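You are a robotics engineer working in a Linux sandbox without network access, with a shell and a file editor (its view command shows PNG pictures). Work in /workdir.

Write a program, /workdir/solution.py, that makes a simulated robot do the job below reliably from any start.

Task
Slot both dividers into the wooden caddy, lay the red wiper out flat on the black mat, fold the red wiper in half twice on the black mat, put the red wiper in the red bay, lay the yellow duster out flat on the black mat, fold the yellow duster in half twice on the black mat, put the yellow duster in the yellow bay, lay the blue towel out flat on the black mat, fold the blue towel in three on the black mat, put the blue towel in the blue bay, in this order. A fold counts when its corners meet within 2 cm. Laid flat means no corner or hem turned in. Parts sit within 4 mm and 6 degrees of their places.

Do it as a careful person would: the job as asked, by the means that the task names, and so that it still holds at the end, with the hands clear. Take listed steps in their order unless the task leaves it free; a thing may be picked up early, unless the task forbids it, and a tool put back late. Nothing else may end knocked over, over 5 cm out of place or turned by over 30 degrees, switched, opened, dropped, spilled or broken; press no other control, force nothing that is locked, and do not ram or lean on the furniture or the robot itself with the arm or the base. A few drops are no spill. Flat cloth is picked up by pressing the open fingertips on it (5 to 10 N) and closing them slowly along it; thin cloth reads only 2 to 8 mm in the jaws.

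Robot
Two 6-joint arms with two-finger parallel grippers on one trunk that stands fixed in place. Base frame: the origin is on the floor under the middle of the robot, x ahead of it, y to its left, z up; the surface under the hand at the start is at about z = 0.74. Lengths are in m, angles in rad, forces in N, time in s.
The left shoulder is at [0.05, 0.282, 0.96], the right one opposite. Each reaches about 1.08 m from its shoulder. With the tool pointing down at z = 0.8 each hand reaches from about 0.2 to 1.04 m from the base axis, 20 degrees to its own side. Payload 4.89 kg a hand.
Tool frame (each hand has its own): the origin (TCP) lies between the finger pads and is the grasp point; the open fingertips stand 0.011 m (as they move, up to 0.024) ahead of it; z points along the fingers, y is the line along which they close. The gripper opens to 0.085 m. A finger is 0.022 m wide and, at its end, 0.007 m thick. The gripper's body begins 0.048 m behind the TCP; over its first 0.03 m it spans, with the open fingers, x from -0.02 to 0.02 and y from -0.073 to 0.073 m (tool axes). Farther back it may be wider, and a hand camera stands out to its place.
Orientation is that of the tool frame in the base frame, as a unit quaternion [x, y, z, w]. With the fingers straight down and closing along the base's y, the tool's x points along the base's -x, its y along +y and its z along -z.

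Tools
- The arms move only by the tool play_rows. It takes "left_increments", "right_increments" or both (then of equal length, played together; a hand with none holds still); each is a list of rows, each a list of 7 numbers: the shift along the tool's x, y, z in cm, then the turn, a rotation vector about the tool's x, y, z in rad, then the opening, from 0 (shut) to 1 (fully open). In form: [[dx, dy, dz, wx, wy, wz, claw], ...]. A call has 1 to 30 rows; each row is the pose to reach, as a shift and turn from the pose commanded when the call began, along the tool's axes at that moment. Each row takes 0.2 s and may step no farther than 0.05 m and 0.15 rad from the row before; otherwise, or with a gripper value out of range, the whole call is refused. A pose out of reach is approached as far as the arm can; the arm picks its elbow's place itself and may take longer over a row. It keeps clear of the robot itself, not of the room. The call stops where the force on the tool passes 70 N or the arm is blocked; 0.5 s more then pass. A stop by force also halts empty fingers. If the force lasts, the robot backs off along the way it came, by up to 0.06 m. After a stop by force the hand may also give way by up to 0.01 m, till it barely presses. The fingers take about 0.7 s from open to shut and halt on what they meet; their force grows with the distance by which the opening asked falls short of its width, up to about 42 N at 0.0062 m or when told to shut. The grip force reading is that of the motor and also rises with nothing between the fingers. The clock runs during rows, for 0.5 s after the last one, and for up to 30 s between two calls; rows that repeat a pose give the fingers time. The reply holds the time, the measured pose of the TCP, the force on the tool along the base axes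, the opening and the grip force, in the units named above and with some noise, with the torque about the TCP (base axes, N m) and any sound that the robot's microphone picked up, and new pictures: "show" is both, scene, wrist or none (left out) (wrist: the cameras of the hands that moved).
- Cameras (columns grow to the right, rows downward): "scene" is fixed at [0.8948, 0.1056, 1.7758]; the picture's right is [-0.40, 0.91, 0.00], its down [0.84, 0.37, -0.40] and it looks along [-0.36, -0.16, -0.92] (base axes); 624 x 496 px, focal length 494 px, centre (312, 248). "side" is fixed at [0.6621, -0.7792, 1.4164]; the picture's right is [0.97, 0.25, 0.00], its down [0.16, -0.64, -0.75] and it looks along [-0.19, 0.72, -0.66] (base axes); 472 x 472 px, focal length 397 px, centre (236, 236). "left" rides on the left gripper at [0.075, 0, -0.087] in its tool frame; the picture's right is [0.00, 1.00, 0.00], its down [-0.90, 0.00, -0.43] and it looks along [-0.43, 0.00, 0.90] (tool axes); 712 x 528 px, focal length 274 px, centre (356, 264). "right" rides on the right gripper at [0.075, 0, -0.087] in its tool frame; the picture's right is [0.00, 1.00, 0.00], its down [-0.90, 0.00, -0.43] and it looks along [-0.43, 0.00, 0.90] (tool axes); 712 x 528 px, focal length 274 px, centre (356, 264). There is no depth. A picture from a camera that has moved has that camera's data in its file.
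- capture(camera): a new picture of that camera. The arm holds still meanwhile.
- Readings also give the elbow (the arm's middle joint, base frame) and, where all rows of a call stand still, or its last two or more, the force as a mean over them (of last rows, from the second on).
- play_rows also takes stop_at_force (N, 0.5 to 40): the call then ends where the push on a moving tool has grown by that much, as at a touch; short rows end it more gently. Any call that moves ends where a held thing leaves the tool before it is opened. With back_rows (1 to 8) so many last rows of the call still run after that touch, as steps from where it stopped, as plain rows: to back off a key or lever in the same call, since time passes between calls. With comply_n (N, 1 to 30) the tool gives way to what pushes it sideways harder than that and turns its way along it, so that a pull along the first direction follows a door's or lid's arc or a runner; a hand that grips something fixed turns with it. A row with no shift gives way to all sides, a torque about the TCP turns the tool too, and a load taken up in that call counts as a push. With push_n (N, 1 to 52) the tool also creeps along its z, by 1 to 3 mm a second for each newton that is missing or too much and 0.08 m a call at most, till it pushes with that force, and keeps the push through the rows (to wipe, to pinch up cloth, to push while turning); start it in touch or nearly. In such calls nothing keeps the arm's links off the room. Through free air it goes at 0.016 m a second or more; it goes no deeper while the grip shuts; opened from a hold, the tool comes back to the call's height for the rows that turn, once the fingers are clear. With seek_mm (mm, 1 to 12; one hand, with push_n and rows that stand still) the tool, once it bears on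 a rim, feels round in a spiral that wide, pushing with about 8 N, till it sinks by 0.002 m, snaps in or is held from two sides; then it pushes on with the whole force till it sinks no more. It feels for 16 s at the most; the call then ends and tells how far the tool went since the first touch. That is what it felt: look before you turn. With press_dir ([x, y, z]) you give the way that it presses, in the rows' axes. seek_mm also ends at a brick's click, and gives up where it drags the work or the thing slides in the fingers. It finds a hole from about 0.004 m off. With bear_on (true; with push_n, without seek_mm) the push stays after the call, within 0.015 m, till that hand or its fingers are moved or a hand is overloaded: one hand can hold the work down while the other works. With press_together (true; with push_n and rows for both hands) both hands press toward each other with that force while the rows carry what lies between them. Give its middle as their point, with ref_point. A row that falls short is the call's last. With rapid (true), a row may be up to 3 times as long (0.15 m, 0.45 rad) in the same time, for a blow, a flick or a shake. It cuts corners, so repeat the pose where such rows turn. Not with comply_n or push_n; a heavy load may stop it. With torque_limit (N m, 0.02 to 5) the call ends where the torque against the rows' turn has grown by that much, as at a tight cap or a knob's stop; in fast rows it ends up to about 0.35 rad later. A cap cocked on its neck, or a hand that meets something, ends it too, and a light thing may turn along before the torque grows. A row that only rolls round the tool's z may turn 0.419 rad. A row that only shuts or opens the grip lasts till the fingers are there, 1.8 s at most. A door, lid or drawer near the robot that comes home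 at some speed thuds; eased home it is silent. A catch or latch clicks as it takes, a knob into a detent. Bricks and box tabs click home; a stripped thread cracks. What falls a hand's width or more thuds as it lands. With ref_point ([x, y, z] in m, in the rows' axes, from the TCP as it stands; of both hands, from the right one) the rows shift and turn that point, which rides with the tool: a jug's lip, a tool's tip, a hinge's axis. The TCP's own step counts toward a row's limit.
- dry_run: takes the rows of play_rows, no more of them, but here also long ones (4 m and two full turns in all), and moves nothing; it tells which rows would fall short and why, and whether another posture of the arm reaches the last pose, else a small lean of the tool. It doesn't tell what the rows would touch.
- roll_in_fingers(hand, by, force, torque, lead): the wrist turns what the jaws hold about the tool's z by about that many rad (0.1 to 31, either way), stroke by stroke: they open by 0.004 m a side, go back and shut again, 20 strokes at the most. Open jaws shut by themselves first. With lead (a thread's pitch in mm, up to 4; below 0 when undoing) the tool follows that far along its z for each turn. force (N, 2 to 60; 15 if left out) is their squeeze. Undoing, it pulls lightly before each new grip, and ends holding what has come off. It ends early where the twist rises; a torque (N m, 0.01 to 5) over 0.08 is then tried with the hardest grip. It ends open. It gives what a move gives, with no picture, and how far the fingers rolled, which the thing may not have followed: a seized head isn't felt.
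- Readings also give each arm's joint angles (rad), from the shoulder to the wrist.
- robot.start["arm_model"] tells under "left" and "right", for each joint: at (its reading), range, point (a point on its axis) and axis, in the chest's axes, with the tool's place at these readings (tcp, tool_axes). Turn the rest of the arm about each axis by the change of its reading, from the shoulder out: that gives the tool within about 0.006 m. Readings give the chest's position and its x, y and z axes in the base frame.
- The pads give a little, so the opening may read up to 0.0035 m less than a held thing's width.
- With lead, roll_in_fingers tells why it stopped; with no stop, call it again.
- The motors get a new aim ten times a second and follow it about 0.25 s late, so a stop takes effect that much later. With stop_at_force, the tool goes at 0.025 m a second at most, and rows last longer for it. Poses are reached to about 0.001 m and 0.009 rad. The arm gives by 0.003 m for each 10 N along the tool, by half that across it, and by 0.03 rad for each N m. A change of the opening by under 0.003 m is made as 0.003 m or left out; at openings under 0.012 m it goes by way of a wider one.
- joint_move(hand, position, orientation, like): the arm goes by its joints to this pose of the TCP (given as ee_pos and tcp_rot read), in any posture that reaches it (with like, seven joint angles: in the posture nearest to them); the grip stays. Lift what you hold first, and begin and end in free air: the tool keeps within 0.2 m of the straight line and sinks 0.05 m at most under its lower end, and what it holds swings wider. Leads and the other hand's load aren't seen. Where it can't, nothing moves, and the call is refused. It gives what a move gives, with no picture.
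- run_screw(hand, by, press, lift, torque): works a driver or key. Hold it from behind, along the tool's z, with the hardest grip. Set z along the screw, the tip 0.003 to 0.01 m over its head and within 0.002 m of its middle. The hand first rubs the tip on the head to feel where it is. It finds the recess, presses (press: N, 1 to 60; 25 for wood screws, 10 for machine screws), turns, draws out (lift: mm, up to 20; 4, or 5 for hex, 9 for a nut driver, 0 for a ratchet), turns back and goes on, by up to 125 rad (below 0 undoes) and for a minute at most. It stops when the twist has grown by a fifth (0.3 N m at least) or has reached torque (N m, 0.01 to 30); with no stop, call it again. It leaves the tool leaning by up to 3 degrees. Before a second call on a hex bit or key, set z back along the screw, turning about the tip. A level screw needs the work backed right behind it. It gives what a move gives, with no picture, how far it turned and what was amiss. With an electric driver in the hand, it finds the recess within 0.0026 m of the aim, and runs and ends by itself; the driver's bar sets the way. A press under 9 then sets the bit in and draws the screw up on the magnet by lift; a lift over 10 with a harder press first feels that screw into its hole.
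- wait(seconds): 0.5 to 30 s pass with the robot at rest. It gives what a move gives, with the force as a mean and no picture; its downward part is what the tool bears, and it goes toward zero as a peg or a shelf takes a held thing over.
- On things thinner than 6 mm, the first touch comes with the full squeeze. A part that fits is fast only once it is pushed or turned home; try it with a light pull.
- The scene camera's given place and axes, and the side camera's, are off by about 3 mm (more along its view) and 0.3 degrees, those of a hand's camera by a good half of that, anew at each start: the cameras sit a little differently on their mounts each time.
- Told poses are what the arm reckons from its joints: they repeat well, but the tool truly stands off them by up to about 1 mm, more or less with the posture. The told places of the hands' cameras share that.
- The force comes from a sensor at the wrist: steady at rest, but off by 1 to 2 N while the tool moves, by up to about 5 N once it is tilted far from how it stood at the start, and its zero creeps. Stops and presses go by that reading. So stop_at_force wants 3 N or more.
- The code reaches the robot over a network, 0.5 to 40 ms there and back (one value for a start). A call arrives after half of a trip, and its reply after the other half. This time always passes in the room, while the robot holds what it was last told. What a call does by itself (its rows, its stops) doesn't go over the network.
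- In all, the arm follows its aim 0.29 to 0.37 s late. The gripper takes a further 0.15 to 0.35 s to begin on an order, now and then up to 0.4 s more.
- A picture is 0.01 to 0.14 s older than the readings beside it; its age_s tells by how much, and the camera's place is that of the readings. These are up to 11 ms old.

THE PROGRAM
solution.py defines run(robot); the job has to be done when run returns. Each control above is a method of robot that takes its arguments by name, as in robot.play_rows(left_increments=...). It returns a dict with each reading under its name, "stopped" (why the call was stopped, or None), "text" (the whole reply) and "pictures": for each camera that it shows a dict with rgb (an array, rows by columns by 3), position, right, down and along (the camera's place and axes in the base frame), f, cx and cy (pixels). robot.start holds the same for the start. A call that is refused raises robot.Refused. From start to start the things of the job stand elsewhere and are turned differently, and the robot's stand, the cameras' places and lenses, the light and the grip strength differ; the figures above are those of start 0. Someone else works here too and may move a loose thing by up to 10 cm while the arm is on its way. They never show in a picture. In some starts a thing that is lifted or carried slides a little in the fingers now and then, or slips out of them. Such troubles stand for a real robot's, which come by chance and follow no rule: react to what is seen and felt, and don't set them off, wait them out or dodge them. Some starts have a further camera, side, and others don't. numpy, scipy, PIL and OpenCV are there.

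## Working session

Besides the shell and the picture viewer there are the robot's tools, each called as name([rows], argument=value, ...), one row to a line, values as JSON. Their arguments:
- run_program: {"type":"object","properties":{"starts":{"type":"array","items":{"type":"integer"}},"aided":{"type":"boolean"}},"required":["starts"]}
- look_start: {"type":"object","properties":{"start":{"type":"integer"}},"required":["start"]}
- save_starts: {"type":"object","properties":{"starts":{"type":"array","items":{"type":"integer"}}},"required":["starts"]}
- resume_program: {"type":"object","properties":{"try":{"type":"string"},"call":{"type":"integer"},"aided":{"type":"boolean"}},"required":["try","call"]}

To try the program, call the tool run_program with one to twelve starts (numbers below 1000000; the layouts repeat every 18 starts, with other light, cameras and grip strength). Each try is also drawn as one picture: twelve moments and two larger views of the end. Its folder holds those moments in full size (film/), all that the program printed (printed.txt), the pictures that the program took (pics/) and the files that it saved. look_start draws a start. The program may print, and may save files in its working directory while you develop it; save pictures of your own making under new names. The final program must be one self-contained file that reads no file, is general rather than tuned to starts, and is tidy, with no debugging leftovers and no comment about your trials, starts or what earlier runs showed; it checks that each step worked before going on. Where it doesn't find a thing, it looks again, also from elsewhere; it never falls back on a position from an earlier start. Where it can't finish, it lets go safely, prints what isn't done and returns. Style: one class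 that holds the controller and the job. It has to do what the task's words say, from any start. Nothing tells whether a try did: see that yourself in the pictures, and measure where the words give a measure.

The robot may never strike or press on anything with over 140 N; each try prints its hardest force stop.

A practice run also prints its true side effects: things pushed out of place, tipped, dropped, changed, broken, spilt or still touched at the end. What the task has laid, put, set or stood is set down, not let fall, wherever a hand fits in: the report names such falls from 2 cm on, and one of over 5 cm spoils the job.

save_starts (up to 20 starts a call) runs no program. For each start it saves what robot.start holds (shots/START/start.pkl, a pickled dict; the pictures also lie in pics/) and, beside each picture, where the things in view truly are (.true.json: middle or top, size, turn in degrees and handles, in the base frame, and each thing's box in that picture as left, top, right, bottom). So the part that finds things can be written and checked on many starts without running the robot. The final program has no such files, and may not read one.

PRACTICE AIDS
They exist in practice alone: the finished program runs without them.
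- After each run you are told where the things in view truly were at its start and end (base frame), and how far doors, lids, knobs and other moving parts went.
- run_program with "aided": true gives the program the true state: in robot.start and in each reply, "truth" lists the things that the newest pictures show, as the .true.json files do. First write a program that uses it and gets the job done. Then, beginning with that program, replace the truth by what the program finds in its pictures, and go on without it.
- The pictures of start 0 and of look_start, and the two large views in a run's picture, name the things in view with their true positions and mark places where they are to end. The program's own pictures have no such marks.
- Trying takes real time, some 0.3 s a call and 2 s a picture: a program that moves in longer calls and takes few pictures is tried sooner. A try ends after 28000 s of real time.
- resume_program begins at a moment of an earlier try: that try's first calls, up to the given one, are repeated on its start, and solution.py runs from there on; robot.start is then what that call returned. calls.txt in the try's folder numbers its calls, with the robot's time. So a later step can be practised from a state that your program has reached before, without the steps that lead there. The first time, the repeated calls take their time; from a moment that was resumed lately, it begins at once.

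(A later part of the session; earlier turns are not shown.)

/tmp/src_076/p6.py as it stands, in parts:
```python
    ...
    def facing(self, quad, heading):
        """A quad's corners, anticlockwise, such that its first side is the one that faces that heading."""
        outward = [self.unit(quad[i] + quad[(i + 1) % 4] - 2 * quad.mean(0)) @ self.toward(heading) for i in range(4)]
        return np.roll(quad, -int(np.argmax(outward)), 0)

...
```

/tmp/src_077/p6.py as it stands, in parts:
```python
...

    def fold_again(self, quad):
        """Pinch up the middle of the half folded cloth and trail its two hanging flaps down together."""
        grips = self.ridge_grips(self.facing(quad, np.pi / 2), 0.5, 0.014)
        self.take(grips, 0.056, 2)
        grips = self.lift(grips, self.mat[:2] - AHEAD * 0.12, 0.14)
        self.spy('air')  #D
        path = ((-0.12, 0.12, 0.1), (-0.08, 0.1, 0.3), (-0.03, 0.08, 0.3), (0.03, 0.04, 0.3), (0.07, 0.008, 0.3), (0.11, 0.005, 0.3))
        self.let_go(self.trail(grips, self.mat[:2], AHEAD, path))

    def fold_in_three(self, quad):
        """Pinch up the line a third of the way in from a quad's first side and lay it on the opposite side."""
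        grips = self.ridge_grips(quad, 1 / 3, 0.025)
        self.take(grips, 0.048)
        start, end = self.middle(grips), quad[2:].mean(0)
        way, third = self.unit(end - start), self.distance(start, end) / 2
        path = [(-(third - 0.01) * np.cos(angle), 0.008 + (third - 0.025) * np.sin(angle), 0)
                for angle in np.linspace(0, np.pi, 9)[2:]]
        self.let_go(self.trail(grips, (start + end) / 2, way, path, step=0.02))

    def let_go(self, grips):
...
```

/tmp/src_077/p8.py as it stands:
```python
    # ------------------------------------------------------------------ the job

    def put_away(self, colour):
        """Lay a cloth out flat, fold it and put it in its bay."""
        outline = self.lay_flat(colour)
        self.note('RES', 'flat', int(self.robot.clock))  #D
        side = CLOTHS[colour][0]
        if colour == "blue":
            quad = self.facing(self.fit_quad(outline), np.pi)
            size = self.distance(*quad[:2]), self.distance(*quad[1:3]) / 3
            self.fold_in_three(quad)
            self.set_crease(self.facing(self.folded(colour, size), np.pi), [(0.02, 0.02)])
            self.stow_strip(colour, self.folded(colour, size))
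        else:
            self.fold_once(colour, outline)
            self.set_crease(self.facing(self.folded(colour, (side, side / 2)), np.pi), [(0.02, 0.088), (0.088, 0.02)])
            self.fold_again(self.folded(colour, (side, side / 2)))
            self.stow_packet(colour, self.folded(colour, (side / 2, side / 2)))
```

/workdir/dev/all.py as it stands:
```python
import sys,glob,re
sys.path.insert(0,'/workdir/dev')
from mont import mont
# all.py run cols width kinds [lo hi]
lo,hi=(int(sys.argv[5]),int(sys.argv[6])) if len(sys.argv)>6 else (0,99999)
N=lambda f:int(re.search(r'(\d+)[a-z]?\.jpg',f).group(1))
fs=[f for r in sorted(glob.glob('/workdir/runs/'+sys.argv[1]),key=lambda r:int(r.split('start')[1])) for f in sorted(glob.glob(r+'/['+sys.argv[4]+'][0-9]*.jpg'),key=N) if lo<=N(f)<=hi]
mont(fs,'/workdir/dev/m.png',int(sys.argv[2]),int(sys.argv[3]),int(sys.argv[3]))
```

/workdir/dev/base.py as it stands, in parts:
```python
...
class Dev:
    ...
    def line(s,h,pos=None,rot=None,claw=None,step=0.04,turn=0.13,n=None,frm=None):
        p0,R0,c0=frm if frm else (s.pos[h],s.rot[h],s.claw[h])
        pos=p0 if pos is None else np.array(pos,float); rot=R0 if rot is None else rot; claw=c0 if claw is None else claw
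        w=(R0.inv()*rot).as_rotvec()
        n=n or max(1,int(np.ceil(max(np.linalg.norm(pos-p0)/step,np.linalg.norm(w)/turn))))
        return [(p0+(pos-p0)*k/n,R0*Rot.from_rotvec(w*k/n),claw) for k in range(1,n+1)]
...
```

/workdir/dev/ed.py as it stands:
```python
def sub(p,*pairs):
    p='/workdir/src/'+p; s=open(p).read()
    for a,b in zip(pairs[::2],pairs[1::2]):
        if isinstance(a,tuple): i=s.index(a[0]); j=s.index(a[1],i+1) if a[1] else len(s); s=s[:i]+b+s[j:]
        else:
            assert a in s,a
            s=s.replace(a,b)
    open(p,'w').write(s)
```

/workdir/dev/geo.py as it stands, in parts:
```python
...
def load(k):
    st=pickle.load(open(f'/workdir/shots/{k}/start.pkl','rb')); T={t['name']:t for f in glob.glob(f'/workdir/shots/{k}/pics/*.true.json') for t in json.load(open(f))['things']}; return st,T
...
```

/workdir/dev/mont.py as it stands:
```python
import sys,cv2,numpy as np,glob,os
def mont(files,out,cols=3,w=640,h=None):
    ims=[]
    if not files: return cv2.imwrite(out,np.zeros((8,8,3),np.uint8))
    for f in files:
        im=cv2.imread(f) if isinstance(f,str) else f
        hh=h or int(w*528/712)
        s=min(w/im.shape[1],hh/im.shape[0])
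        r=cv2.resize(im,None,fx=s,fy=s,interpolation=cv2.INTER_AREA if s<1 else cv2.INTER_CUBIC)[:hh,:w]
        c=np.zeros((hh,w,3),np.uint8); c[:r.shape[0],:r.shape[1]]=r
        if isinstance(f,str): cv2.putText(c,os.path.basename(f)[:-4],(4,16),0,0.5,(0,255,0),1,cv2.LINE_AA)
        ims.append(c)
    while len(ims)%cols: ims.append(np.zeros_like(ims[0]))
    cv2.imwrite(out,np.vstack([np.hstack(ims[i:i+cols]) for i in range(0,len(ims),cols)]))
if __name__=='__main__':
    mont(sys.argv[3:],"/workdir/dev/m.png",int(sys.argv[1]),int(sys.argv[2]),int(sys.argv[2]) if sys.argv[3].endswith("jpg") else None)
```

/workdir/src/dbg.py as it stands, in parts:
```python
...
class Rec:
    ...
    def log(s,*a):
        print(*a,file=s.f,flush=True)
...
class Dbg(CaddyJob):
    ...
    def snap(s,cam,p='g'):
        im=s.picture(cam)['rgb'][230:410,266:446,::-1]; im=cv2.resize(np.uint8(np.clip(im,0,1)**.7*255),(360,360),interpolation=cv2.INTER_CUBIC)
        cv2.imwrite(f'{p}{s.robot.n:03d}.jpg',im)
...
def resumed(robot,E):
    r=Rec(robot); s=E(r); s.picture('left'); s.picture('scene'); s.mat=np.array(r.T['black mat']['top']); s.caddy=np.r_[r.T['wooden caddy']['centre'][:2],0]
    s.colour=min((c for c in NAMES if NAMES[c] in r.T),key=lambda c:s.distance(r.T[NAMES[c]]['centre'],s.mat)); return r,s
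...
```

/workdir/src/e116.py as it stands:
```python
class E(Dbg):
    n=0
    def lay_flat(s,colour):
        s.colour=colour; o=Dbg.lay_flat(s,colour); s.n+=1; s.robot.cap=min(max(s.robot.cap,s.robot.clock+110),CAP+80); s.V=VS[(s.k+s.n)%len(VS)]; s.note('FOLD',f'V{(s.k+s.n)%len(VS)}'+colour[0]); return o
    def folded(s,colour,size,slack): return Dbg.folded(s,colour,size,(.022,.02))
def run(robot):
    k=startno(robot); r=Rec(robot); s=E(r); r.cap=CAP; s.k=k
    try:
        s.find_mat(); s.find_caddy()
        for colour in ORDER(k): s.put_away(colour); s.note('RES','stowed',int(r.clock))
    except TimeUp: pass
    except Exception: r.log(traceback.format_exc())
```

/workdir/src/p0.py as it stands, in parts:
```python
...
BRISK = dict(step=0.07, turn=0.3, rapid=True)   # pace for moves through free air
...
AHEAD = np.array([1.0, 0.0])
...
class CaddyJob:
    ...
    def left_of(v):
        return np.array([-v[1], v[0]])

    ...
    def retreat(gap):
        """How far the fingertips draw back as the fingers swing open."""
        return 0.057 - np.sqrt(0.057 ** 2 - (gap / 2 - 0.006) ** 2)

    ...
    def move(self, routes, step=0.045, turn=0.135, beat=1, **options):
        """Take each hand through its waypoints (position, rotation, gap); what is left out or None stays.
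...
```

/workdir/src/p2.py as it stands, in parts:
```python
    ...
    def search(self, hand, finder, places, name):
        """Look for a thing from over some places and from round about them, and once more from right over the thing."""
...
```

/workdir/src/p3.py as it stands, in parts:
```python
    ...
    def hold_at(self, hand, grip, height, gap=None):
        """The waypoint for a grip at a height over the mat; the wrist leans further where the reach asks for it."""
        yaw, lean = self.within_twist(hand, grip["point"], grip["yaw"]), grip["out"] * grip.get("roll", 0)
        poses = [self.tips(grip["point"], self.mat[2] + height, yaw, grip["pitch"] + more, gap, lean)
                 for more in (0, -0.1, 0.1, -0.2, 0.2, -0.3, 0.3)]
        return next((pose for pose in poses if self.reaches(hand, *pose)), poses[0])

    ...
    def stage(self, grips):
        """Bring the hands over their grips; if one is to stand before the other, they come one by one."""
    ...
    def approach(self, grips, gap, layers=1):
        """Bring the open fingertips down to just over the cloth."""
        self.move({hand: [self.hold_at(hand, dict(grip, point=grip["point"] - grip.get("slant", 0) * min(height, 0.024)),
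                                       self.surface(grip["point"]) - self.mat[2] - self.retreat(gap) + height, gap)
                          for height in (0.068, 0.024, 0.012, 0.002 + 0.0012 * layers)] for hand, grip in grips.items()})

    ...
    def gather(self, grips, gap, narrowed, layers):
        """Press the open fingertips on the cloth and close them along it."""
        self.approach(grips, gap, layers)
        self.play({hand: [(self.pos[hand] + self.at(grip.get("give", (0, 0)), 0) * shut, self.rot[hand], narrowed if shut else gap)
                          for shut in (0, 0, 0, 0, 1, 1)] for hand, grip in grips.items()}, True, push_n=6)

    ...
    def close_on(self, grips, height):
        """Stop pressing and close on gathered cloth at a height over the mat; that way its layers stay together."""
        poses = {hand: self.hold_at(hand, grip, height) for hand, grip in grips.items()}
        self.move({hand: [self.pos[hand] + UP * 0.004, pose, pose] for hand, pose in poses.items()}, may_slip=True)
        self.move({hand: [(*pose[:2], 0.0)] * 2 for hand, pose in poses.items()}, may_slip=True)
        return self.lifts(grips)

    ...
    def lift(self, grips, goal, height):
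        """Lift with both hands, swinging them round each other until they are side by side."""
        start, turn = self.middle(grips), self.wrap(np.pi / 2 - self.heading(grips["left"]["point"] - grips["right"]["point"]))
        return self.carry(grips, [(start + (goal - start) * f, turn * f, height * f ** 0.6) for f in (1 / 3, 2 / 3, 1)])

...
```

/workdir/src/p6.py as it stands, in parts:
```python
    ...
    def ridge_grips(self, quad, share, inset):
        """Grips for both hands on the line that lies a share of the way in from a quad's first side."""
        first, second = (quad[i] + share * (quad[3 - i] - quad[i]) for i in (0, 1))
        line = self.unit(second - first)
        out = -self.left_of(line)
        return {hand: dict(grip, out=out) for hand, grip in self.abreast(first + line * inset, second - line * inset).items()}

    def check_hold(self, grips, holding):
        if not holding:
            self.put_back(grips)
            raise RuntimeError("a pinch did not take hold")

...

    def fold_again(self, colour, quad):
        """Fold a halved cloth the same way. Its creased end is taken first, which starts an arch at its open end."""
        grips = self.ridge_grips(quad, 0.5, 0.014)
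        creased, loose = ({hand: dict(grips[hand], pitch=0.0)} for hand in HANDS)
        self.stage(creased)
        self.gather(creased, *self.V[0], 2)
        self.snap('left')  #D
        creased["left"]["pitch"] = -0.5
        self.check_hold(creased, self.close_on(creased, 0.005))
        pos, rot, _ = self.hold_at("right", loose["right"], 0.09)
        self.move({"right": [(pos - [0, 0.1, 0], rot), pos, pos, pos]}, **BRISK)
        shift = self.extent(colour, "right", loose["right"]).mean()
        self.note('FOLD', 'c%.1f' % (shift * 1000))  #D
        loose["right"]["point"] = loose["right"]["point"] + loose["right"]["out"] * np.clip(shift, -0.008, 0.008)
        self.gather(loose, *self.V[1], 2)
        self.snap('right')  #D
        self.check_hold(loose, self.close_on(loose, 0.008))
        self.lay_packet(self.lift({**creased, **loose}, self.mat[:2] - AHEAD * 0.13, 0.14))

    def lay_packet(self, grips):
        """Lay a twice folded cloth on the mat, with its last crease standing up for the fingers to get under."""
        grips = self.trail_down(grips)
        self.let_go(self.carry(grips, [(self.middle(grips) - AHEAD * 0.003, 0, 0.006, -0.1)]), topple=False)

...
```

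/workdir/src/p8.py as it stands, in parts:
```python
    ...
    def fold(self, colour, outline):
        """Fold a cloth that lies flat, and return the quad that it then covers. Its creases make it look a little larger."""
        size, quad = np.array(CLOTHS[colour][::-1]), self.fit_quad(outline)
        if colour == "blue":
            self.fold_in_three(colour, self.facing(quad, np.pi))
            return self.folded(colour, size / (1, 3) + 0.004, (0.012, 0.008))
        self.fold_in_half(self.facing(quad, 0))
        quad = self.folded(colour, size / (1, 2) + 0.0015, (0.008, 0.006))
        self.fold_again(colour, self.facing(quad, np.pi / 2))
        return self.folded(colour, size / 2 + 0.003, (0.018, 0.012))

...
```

View /workdir/dev/m.png

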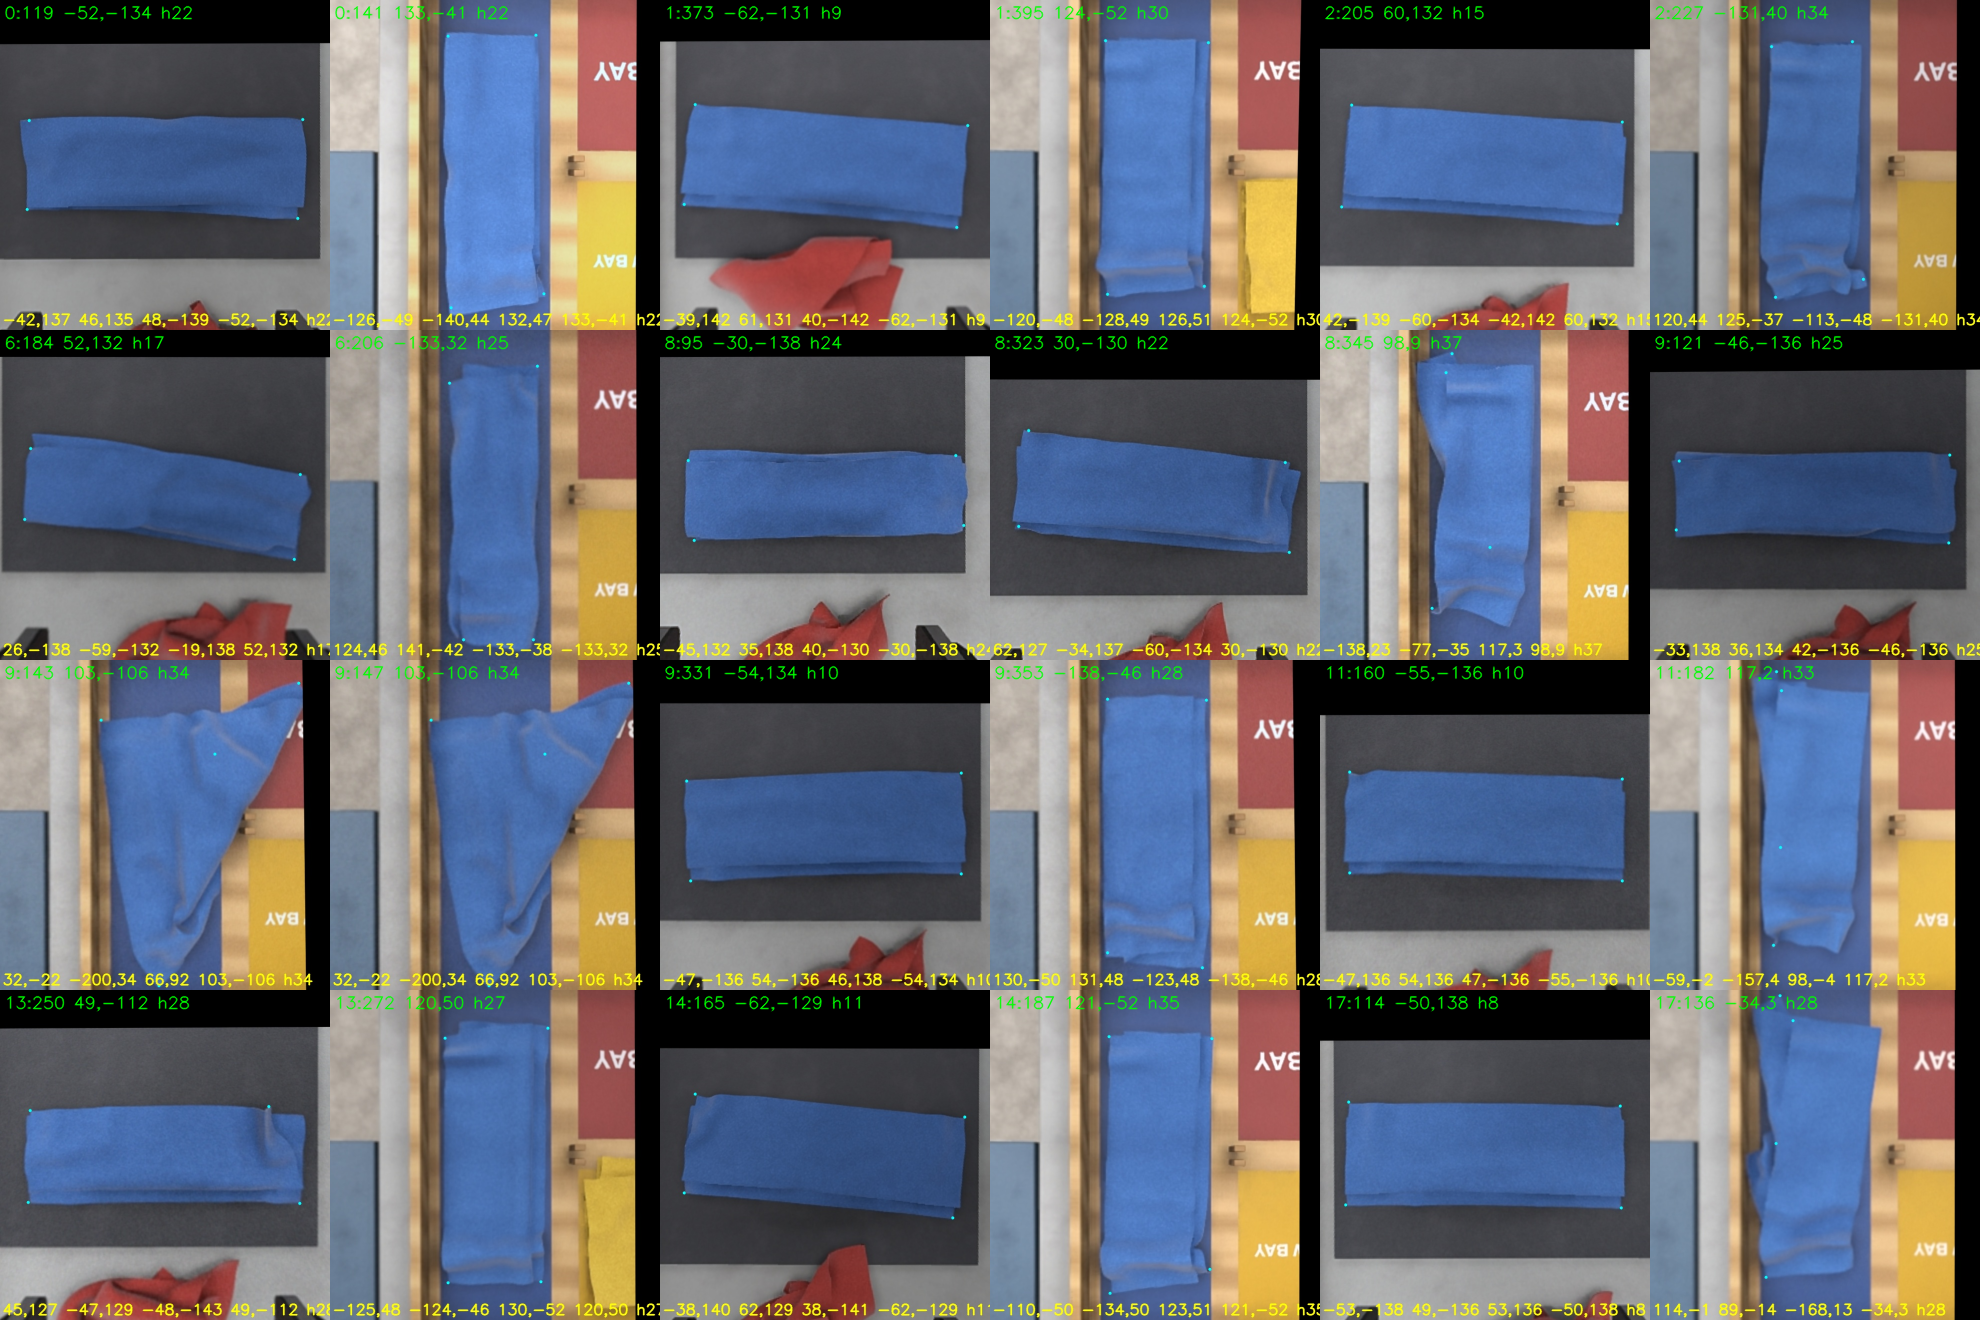

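```bash
cd /workdir; python3 - <<'E'
import glob,cv2,numpy as np,re
I=[]
for r in sorted(glob.glob('/workdir/runs/117_*'),key=lambda r:int(r.split('start')[1])):
    n=0; L=open(r+'/log.txt').read().split('\n'); G=sorted(int(f.split('/g')[-1][:-4]) for f in glob.glob(r+'/g*.jpg')); last=None
    for l in L:
        m=re.match(r'#(\d+)',l)
        if m: n=int(m[1])
        if re.search(r'FOLD Q2[45]\d/',l): last=n
        if re.search(r'FOLD Q1\d\d/',l) and last:
            gs=[g for g in G if last<g<n]
            ims=[cv2.imread(f'{r}/f{last:03d}.jpg')[30:630,30:630]]+[cv2.imread(f'{r}/g{g:03d}.jpg') for g in gs[1:]]+[cv2.imread(f'{r}/f{n:03d}.jpg')[150:510,150:510]]
            c=np.hstack([cv2.resize(i,(330,330),interpolation=cv2.INTER_AREA) for i in ims]); cv2.putText(c,r.split('start')[1]+f':{n} '+' '.join(l.split()[4:]),(4,18),0,.6,(0,255,0),2,cv2.LINE_AA); I.append(c); last=None
I+=[I[0]*0]*(-len(I)%2)
cv2.imwrite('/workdir/dev/m.png',np.vstack([np.hstack(I[i:i+2]) for i in range(0,len(I),2)]))
E
```

```text
(no output)
```

View /workdir/dev/m.png

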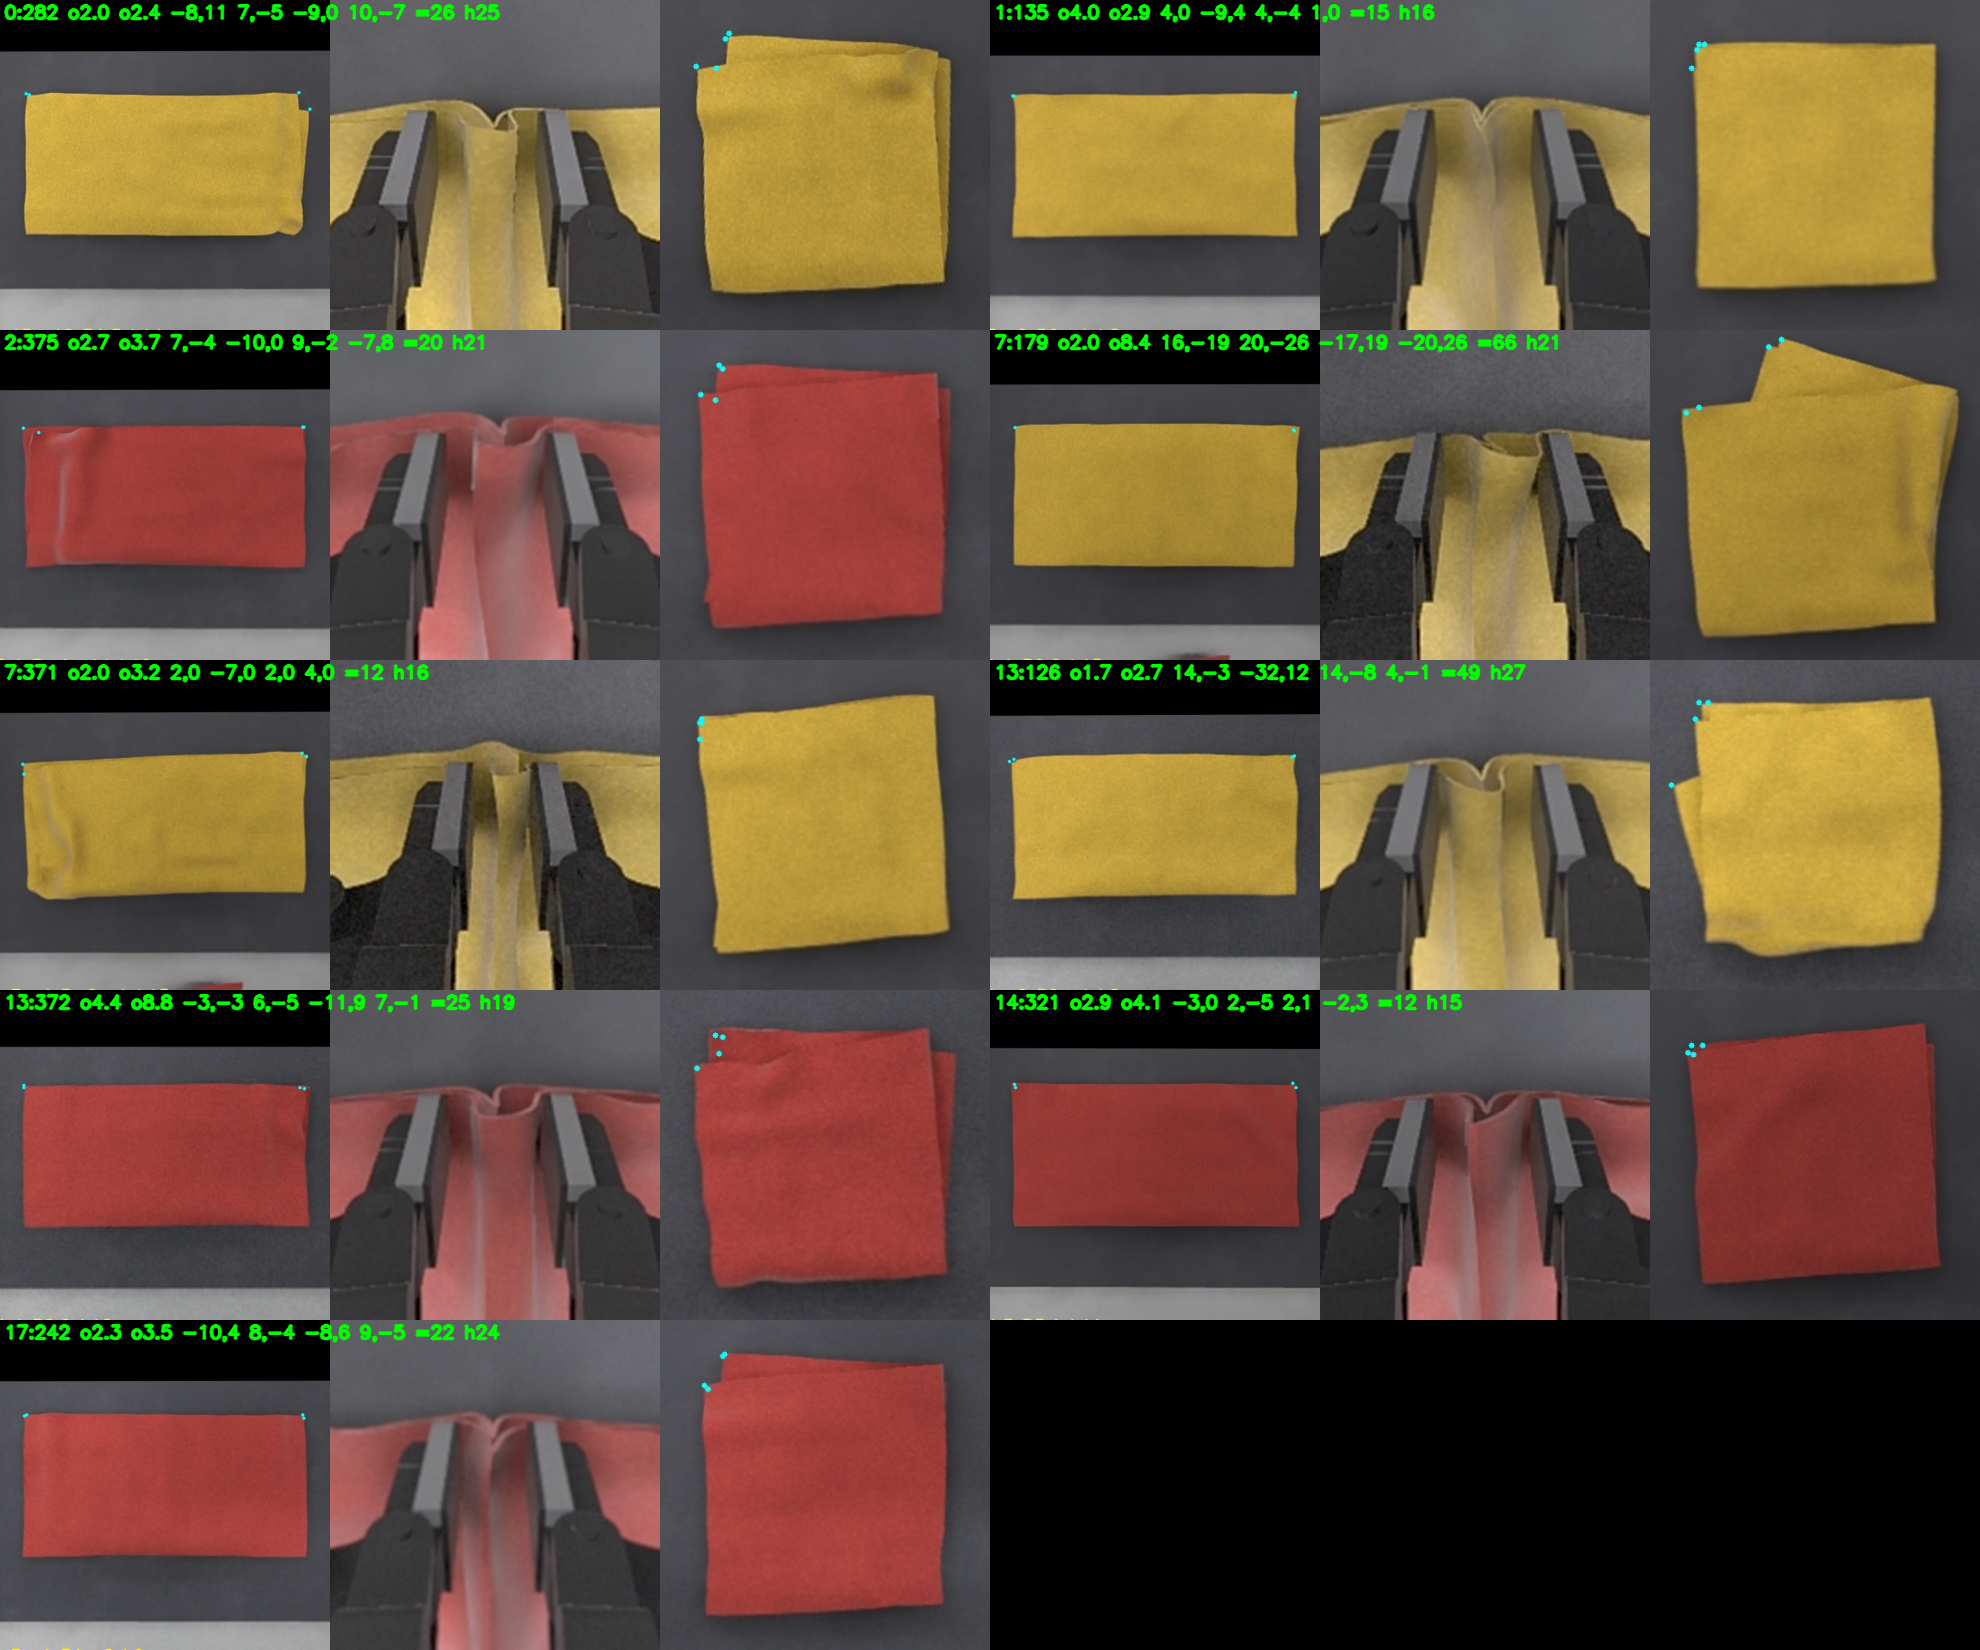

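```bash
cd /workdir; python3 - <<'E'
import glob,cv2,numpy as np,re,pickle
I=[]
for r in sorted(glob.glob('/workdir/runs/117_*'),key=lambda r:int(r.split('start')[1])):
    n=0
    for l in open(r+'/log.txt').read().split('\n'):
        m=re.match(r'#(\d+)',l)
        if m: n=int(m[1])
        if 'FOLD c' in l:
            p=pickle.load(open(f'{r}/c{n:03d}_right.pkl','rb'))['pic']; im=cv2.imdecode(p['rgb'],1)[...,::-1]
            c=cv2.resize(np.uint8((im[190:410,176:536]/255)**.7*255),(660,403),interpolation=cv2.INTER_CUBIC); cv2.putText(c,r.split('start')[1]+f':{n}',(4,18),0,.6,(0,255,0),2,cv2.LINE_AA); I.append(c)
I+=[I[0]*0]*(-len(I)%3)
cv2.imwrite('/workdir/dev/m.png',np.vstack([np.hstack(I[i:i+3]) for i in range(0,len(I),3)]))
E
```

```text
(no output)
```

View /workdir/dev/m.png

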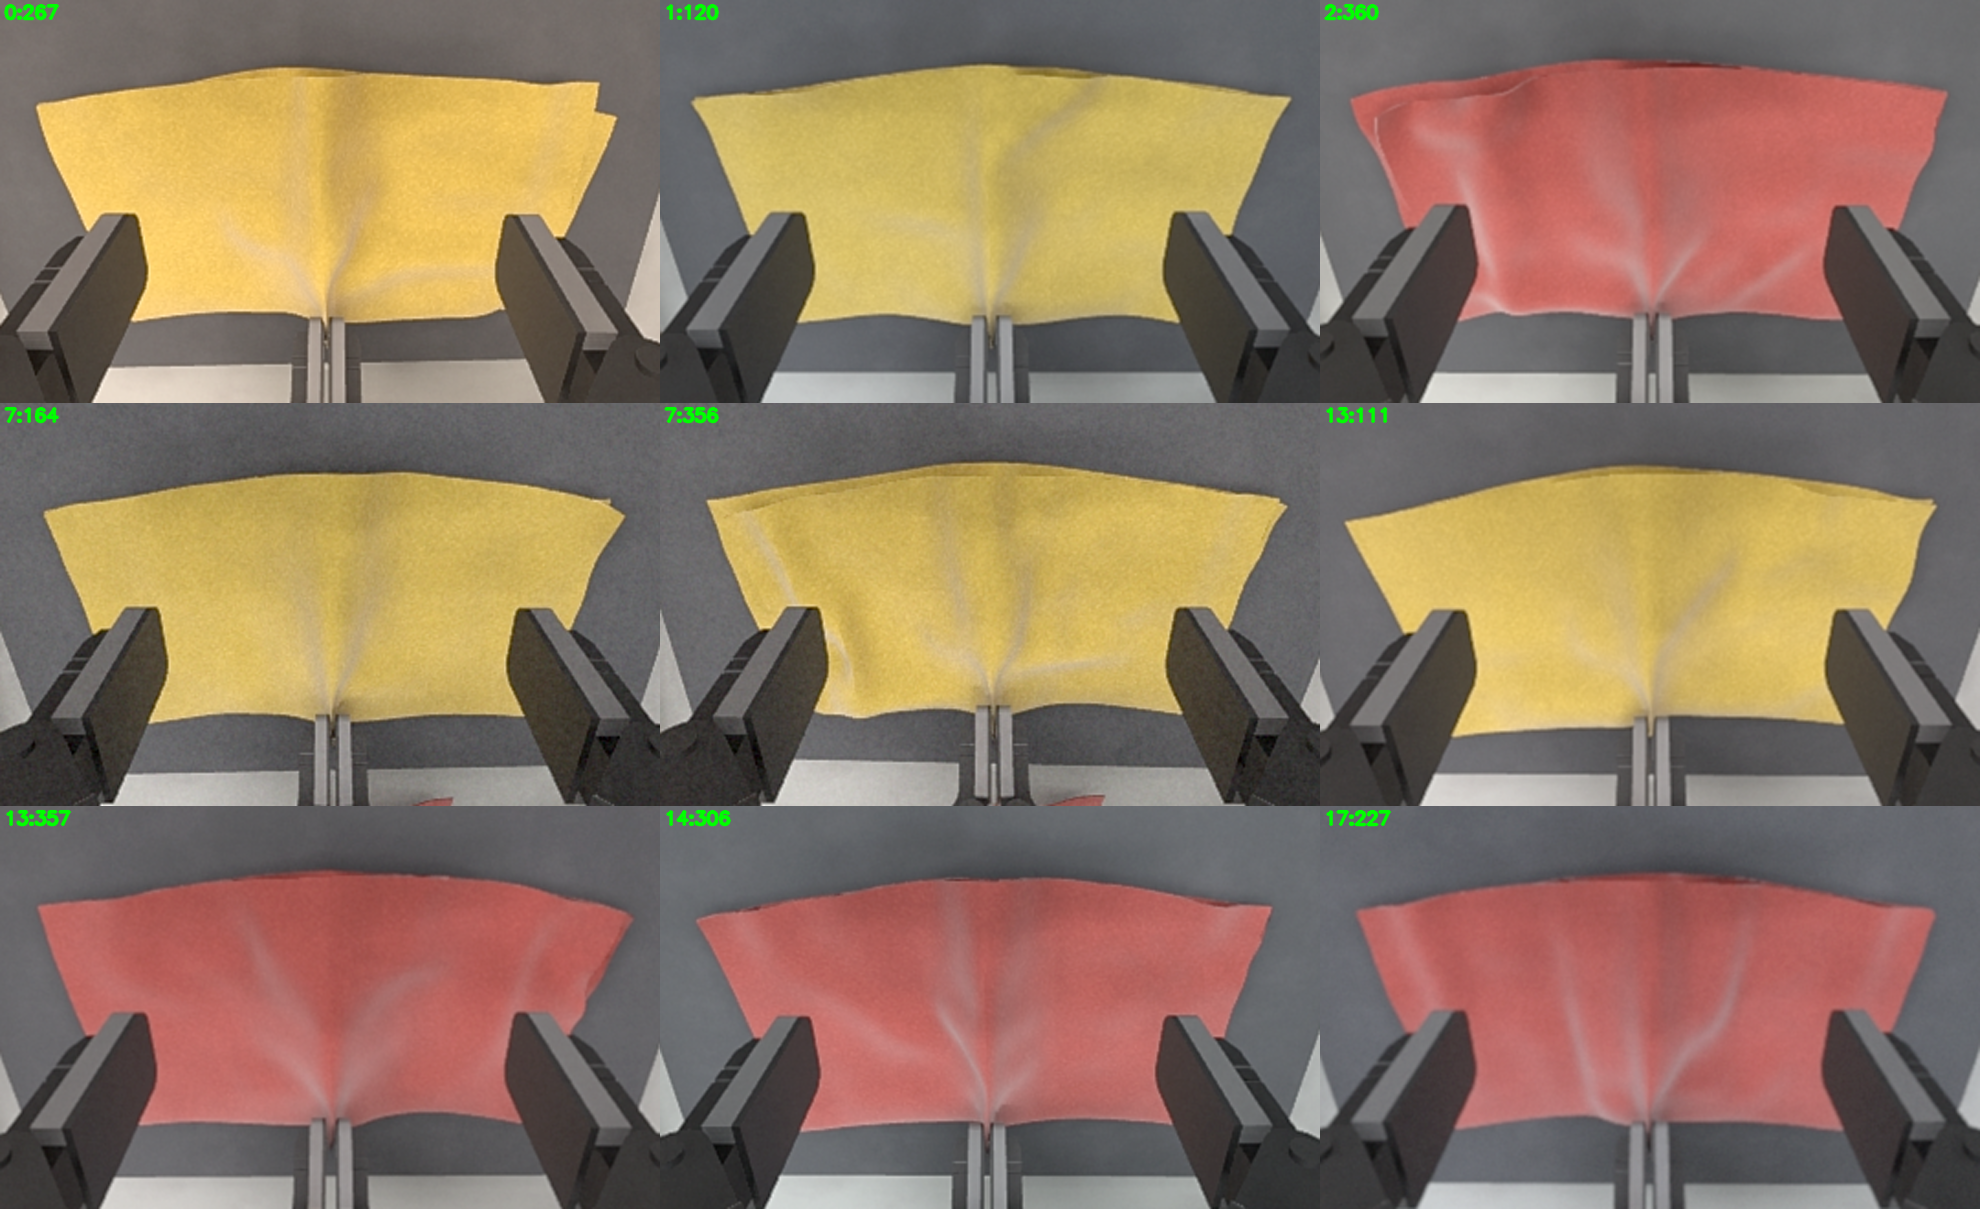

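```bash
cd /workdir; grep -n "mount\|calib" src/p2.py | head; grep -B3 "FOLD Q257" runs/117_start1/log.txt | cut -c1-160; sed -n 1,22p runs/117_start1/log.txt | grep '\*' | cut -c1-200; cat src/x113.py
```

```text
89:            self.calibrate(hand, mat)
91:    def calibrate(self, hand, mat):
92:        """Measure how a hand's camera sits on its mount, by how the mat looks in two opposite views."""
93:        self.mounts.pop(hand, None)
100:            self.mounts[hand] = self.rot[hand].inv().apply(self.at((first - second)[:2] / 2, -sunk))
101:            self.note('MOUNT', hand, self.mounts[hand], first, second)  #D
108:        """Measure where the caddy is from opposite views, in which the errors of the camera's mount cancel."""
#110 176.1 capture{'camera': 'left'}
  * truth yellow 0.53 0.752 [[0.443, -0.11, 0.745], [0.443, -0.109, 0.749], [0.44, 0.147, 0.749], [0.443, 0.145, 0.747]]
  * SEE yellow  o2.0/2.0 d237 F2 A329 53%
  * FOLD Q257/128/252/128 a2 o2.0/2.0 d237 F2 L3,-2 R0,-1 h8
  * MOUNT left [-0.0004, 0.0033, -0.0021] [0.4658, 0.0236, -0.0026, -0.0125] [0.4593, 0.0244, -0.0019, -0.0136]
  * MOUNT right [0.0004, 0.0004, 0.0009] [0.4624, 0.0248, -0.0007, -0.0035] [0.4617, 0.0239, -0.0003, -0.0025]
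class E(Dbg):
    def shot(s,txt):
        ims=[]
        for cam in HANDS:
            im=s.picture(cam)['rgb'][220:420,256:456,::-1]; ims.append(cv2.resize(np.uint8(np.clip(im,0,1)**.9*255),(300,300),interpolation=cv2.INTER_CUBIC))
        im=np.hstack(ims); cv2.putText(im,txt,(5,290),0,.6,(255,255,0),2,cv2.LINE_AA); cv2.imwrite(f'g{s.robot.n:03d}.jpg',im)
    def trial(s,share,gap=.056,pitch=0,yaw=0,inset=.014,force=6,roll=0,off=0):
        q=s.facing(s.fit_quad(s.look_at_cloth(s.colour)),0)
        g={h:dict(x,pitch=x['pitch']+pitch,yaw=x['yaw']+yaw,roll=roll,point=x['point']+AHEAD*off) for h,x in s.ridge_grips(q,share,inset).items()}
        s.stage(g); s.approach(g,gap)
        s.play({h:[(s.pos[h],s.rot[h],0. if shut else gap) for shut in (0,0,0,0,1,1)] for h in g},True,push_n=force)
        s.lifts(g); txt=f'{share:.2f} g{gap*1000:.0f} p{pitch} y{yaw} i{inset*1000:.0f} f{force}'+s.tag; s.note('RES',txt); s.shot(txt)
        s.move({h:[s.pos[h]-UP*.016] for h in g},may_slip=True); s.release({h:dict(x,out=np.zeros(2)) for h,x in g.items()},gap+.008)
def run(robot):
    r,s=resumed(robot,E)
    try:
        for sh,v in zip((.5,1/3,2/3,5/12,7/12),V): s.trial(sh,**v)
    except Exception: r.log(traceback.format_exc())
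```

```bash
cd /workdir; python3 - <<'E'
import sys; sys.path.insert(0,'dev')
from ed import sub
sub('p6.py',('    def fold_again','    def lay_packet'),'''    def fold_again(self, quad):
        """Fold a halved cloth the same way. Its creased end is pinched up, which raises both layers for the other hand."""
        grips = self.ridge_grips(quad, 0.5, 0.014)
        creased = {"left": dict(grips["left"], pitch=0.0)}
        self.stage(creased)
        self.gather(creased, *self.V[0], 2)
        creased["left"]["pitch"] = -0.5
        self.check_hold(creased, self.close_on(creased, 0.005))
        beside = {"right": dict(grips["right"], point=grips["left"]["point"] - self.left_of(grips["left"]["out"]) * self.V[1][0], pitch=-0.15)}
        pos, rot, _ = self.hold_at("right", beside["right"], 0.07)
        self.move({"right": [(pos - [0, 0.1, 0], rot, self.V[1][1])]}, **BRISK)
        self.approach(beside, self.V[1][1], 2)
        self.snap('right')  #D
        self.move({"right": [self.hold_at("right", beside["right"], self.V[1][2] - self.retreat(gap), gap) for gap in (0.04, 0.03, 0.02, 0.014, 0.014, 0.014)]})
        self.snap('right')  #D
        self.check_hold(beside, self.close_on(beside, self.V[1][2]))
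        self.lay_packet(self.lift({**creased, **beside}, self.mat[:2] - AHEAD * 0.13, 0.14))

''')
sub('p8.py','self.fold_again(colour, self','self.fold_again(self')
E
cat > src/x117.py <<'E'
class E(Dbg):
    def folded(s,colour,size,slack): return Dbg.folded(s,colour,size,(.05,.05))
def run(robot):
    r,s=resumed(robot,E); s.V=V; s.mounts={'left':np.array([-0.0004, 0.0033, -0.0021]),'right':np.array([0.0004, 0.0004, 0.0009])}; s.colour=c='yellow'
    try:
        q=s.folded(c,np.array([.256,.129]),0); s.fold_again(s.facing(q,np.pi/2)); q=s.folded(c,np.array([.13,.13]),0)
    except Exception: r.log(traceback.format_exc())
E
python3 - <<'E'
import sys; sys.path.insert(0,'/workdir')
import numpy as np
q=np.array([[.5,.128],[.372,.128],[.372,-.128],[.5,-.128]])
first,second=(q[i]+.5*(q[3-i]-q[i]) for i in (0,1)); line=(second-first)/np.linalg.norm(second-first); print(first,second,'out',-np.array([-line[1],line[0]]))
E
```

```text
[0.5 0. ] [0.372 0.   ] out [0. 1.]
```

```bash
cd /workdir; python3 - <<'E'
import sys; sys.path.insert(0,'dev')
from ed import sub
sub('p6.py','grips["left"]["point"] - self.left_of(grips["left"]["out"]) * self.V[1][0]','grips["left"]["point"] + self.left_of(grips["left"]["out"]) * self.V[1][0]')
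E
sh dev/v.sh e116.py CAP=320 "ORDER=lambda k:['red']" "VS=[((.042,.014),(.055,.05,.005),(.054,.024))]"; python3 src/fake.py 1 7 8; grep -E "RES|FOLD" /tmp/f/log.txt | cut -c1-80 | head; sh dev/v.sh x117.py "V=((.042,.014),(.055,.05,.005))"
```

```text
1 272 S; Sh249; P; P; P; s5:11 {'touch pinch/gather', 'touch pinch/lifts'}
7 296 S; Sh249; P; P; P; s1:12; s5:12; s0:16 set()
8 294 S; Sh248; P; P; P; s5:9; s0:15; s2:13 {'touch pinch/gather', 'touch pinch/lifts'}
  * FOLD V0r
  * RES flat 180
  * FOLD Q255/129/255/128 a0 o3.0/3.0 d248 F0? 
  * FOLD Q130/130/130/130 a1 o3.0 o3.0 
  * FOLD Q130/130/130/130 a1 o3.0 
  * FOLD BAY o3.0 
  * RES stowed 294
```

resume_program(try="117_start1", call=110, aided=true)

```text
start 1: the program ran to its end; ended at 233 s after 27 calls; force stops 0; side effects: none; picture: runs/118_start1/film.png
truly, at the start (base frame, m): long divider middle [0.806, -0.235, 0.772], turned -95.0 degrees; short divider middle [0.766, -0.232, 0.772], turned -95.0 degrees; red wiper middle [0.73, -0.007, 0.757], its own corners [[0.682, 0.086, 0.741], [0.691, -0.011, 0.741], [0.792, -0.046, 0.741], [0.757, 0.059, 0.741]], 25% lying open; black mat top [0.462, 0.025, 0.744], turned -90.0 degrees; red bay top [0.422, -0.255, 0.746], turned -90.0 degrees; yellow duster middle [0.959, 0.036, 0.754], its own corners [[0.949, 0.148, 0.745], [0.959, 0.052, 0.741], [0.945, -0.09, 0.741], [1.03, 0.049, 0.741]], 26% lying open; yellow bay top [0.612, -0.255, 0.746], turned -90.0 degrees; blue towel middle [0.72, 0.284, 0.754], its own corners [[0.732, 0.382, 0.741], [0.773, 0.289, 0.741], [0.73, 0.195, 0.741], [0.595, 0.231, 0.741]], 33% lying open; blue bay top [0.517, -0.41, 0.746], turned -90.0 degrees; wooden caddy middle [0.517,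 -0.325, 0.762], turned -90.0 degrees; divider rest middle [0.786, -0.234, 0.752], turned -95.0 degrees
truly, at the end (base frame, m): long divider middle [0.806, -0.235, 0.772], turned -94.0 degrees; short divider middle [0.766, -0.232, 0.772], turned -94.0 degrees; red wiper middle [0.721, -0.006, 0.753], its own corners [[0.666, 0.083, 0.742], [0.693, -0.015, 0.741], [0.793, -0.044, 0.741], [0.758, 0.06, 0.741]], 25% lying open; black mat top [0.462, 0.025, 0.744], turned -90.0 degrees; red bay top [0.422, -0.255, 0.746], turned -90.0 degrees; yellow duster middle [0.515, -0.002, 0.747], its own corners [[0.454, -0.064, 0.745], [0.466, -0.066, 0.745], [0.461, -0.071, 0.751], [0.46, -0.069, 0.749]], 26% lying open; yellow bay top [0.612, -0.255, 0.746], turned -90.0 degrees; blue towel middle [0.72, 0.284, 0.754], its own corners [[0.732, 0.382, 0.741], [0.773, 0.289, 0.741], [0.73, 0.195, 0.741], [0.595, 0.231, 0.741]], 33% lying open; blue bay top [0.517, -0.41, 0.746], turned -90.0 degrees; wooden caddy middle [0.517, -0.325, 0.762], turned -90.0 degrees; divider rest middle [0.786, -0.234, 0.752], turned -94.0 degrees; short stitching lock middle [0.672, -0.64, 0.748], turned -96.0 degrees
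```

```bash
cd /workdir; r=$(ls -d runs/118*); grep -vE "truth|capture" $r/log.txt | cut -c1-230; python3 dev/all.py '118*' 4 450 fg
```

```text
#3 177.6 {'rapid': True} | L [0.5721,0.0248,0.9303] F[-0.2,0.2,0.0] o85.1 | R [0.4925,-0.3553,1.0141] F[-0.2,0.2,0.2] o84.8
  * SEE yellow  A329 53%
  * FOLD Q257/128/252/128 a3 L3,-2 R0,-1 h8
#5 181.0 {'rapid': True} | L [0.5559,0.019,0.8779] F[-0.1,-0.1,0.6] o85.1 | R [0.4924,-0.3553,1.0141] F[-0.2,0.4,0.0] o84.8
#6 183.2  | L [0.5563,0.0191,0.7707] F[-0.4,0.5,0.2] o42.5
#7 186.2 {'push_n': 6} | L [0.557,0.0191,0.7706] F[-0.8,-0.5,5.0] o14.0 T[-0.04, 0.01, 0.0]
#8 188.1  | L [0.5664,0.0192,0.7732] F[0.3,-0.6,0.6] o13.7
#9 189.9  | L [0.5676,0.0192,0.7752] F[0.0,-0.6,0.7] o2.0
#10 190.7  | L [0.5676,0.0191,0.7951] F[0.1,-0.8,0.8] o2.0
#11 193.3 {'rapid': True} | R [0.4976,-0.0821,0.8402] F[0.4,0.5,0.0] o50.0
#12 195.3  | R [0.4973,0.0188,0.7711] F[0.6,0.2,-0.1] o50.0
#14 208.0  | R [0.4973,0.0186,0.7745] F[0.3,0.0,0.0] o13.1
#16 209.3  | R [0.4972,0.0186,0.7745] F[0.9,0.3,0.4] o13.1
#17 215.2  | R [0.4972,0.0186,0.7745] F[0.6,0.7,0.4] o4.0
#18 216.1  | R [0.4973,0.0183,0.7944] F[1.5,0.5,-0.8] o4.0
#19 219.3  | L [0.3316,0.065,0.9095] F[2.4,-0.9,0.6] o2.0 | R [0.3317,-0.0059,0.91] F[0.6,1.5,-1.0] o3.6
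  * FOLD air 4,-1 1,-7 -4,3 -2,4
#21 223.9  | L [0.5682,0.0646,0.7752] F[2.1,-0.1,1.3] o2.0 | R [0.5689,-0.0057,0.7749] F[-1.2,-0.1,-0.8] o3.6
#22 225.7  | L [0.5528,0.0646,0.7768] F[2.5,0.4,0.6] o2.3 | R [0.5514,-0.0058,0.7763] F[0.9,0.9,0.1] o3.6
  * FOLD down 6,-4 -6,-2 0,2 -1,4 =12 h32
#24 228.5  | L [0.5489,0.0811,0.8289] F[2.2,0.6,-1.2] o17.3 | R [0.5478,-0.0115,0.8322] F[0.6,0.8,0.1] o16.7
#25 230.6  | L [0.5487,0.073,0.8846] F[2.5,0.6,-1.7] o34.4 | R [0.5481,-0.0838,0.8855] F[0.7,-0.1,-0.1] o33.7
#26 233.1 {'rapid': True} | L [0.5717,0.0255,0.9294] F[-0.4,0.4,0.0] o85.1 | R [0.4922,-0.3549,1.014] F[0.0,0.5,-0.1] o85.1
  * SEE yellow  o2.0 o4.0 A172 26%
  * FOLD Q125/130/135/133 a3 o2.0 o4.0 6,-4 -6,-2 0,2 -1,4 =12 h12
```

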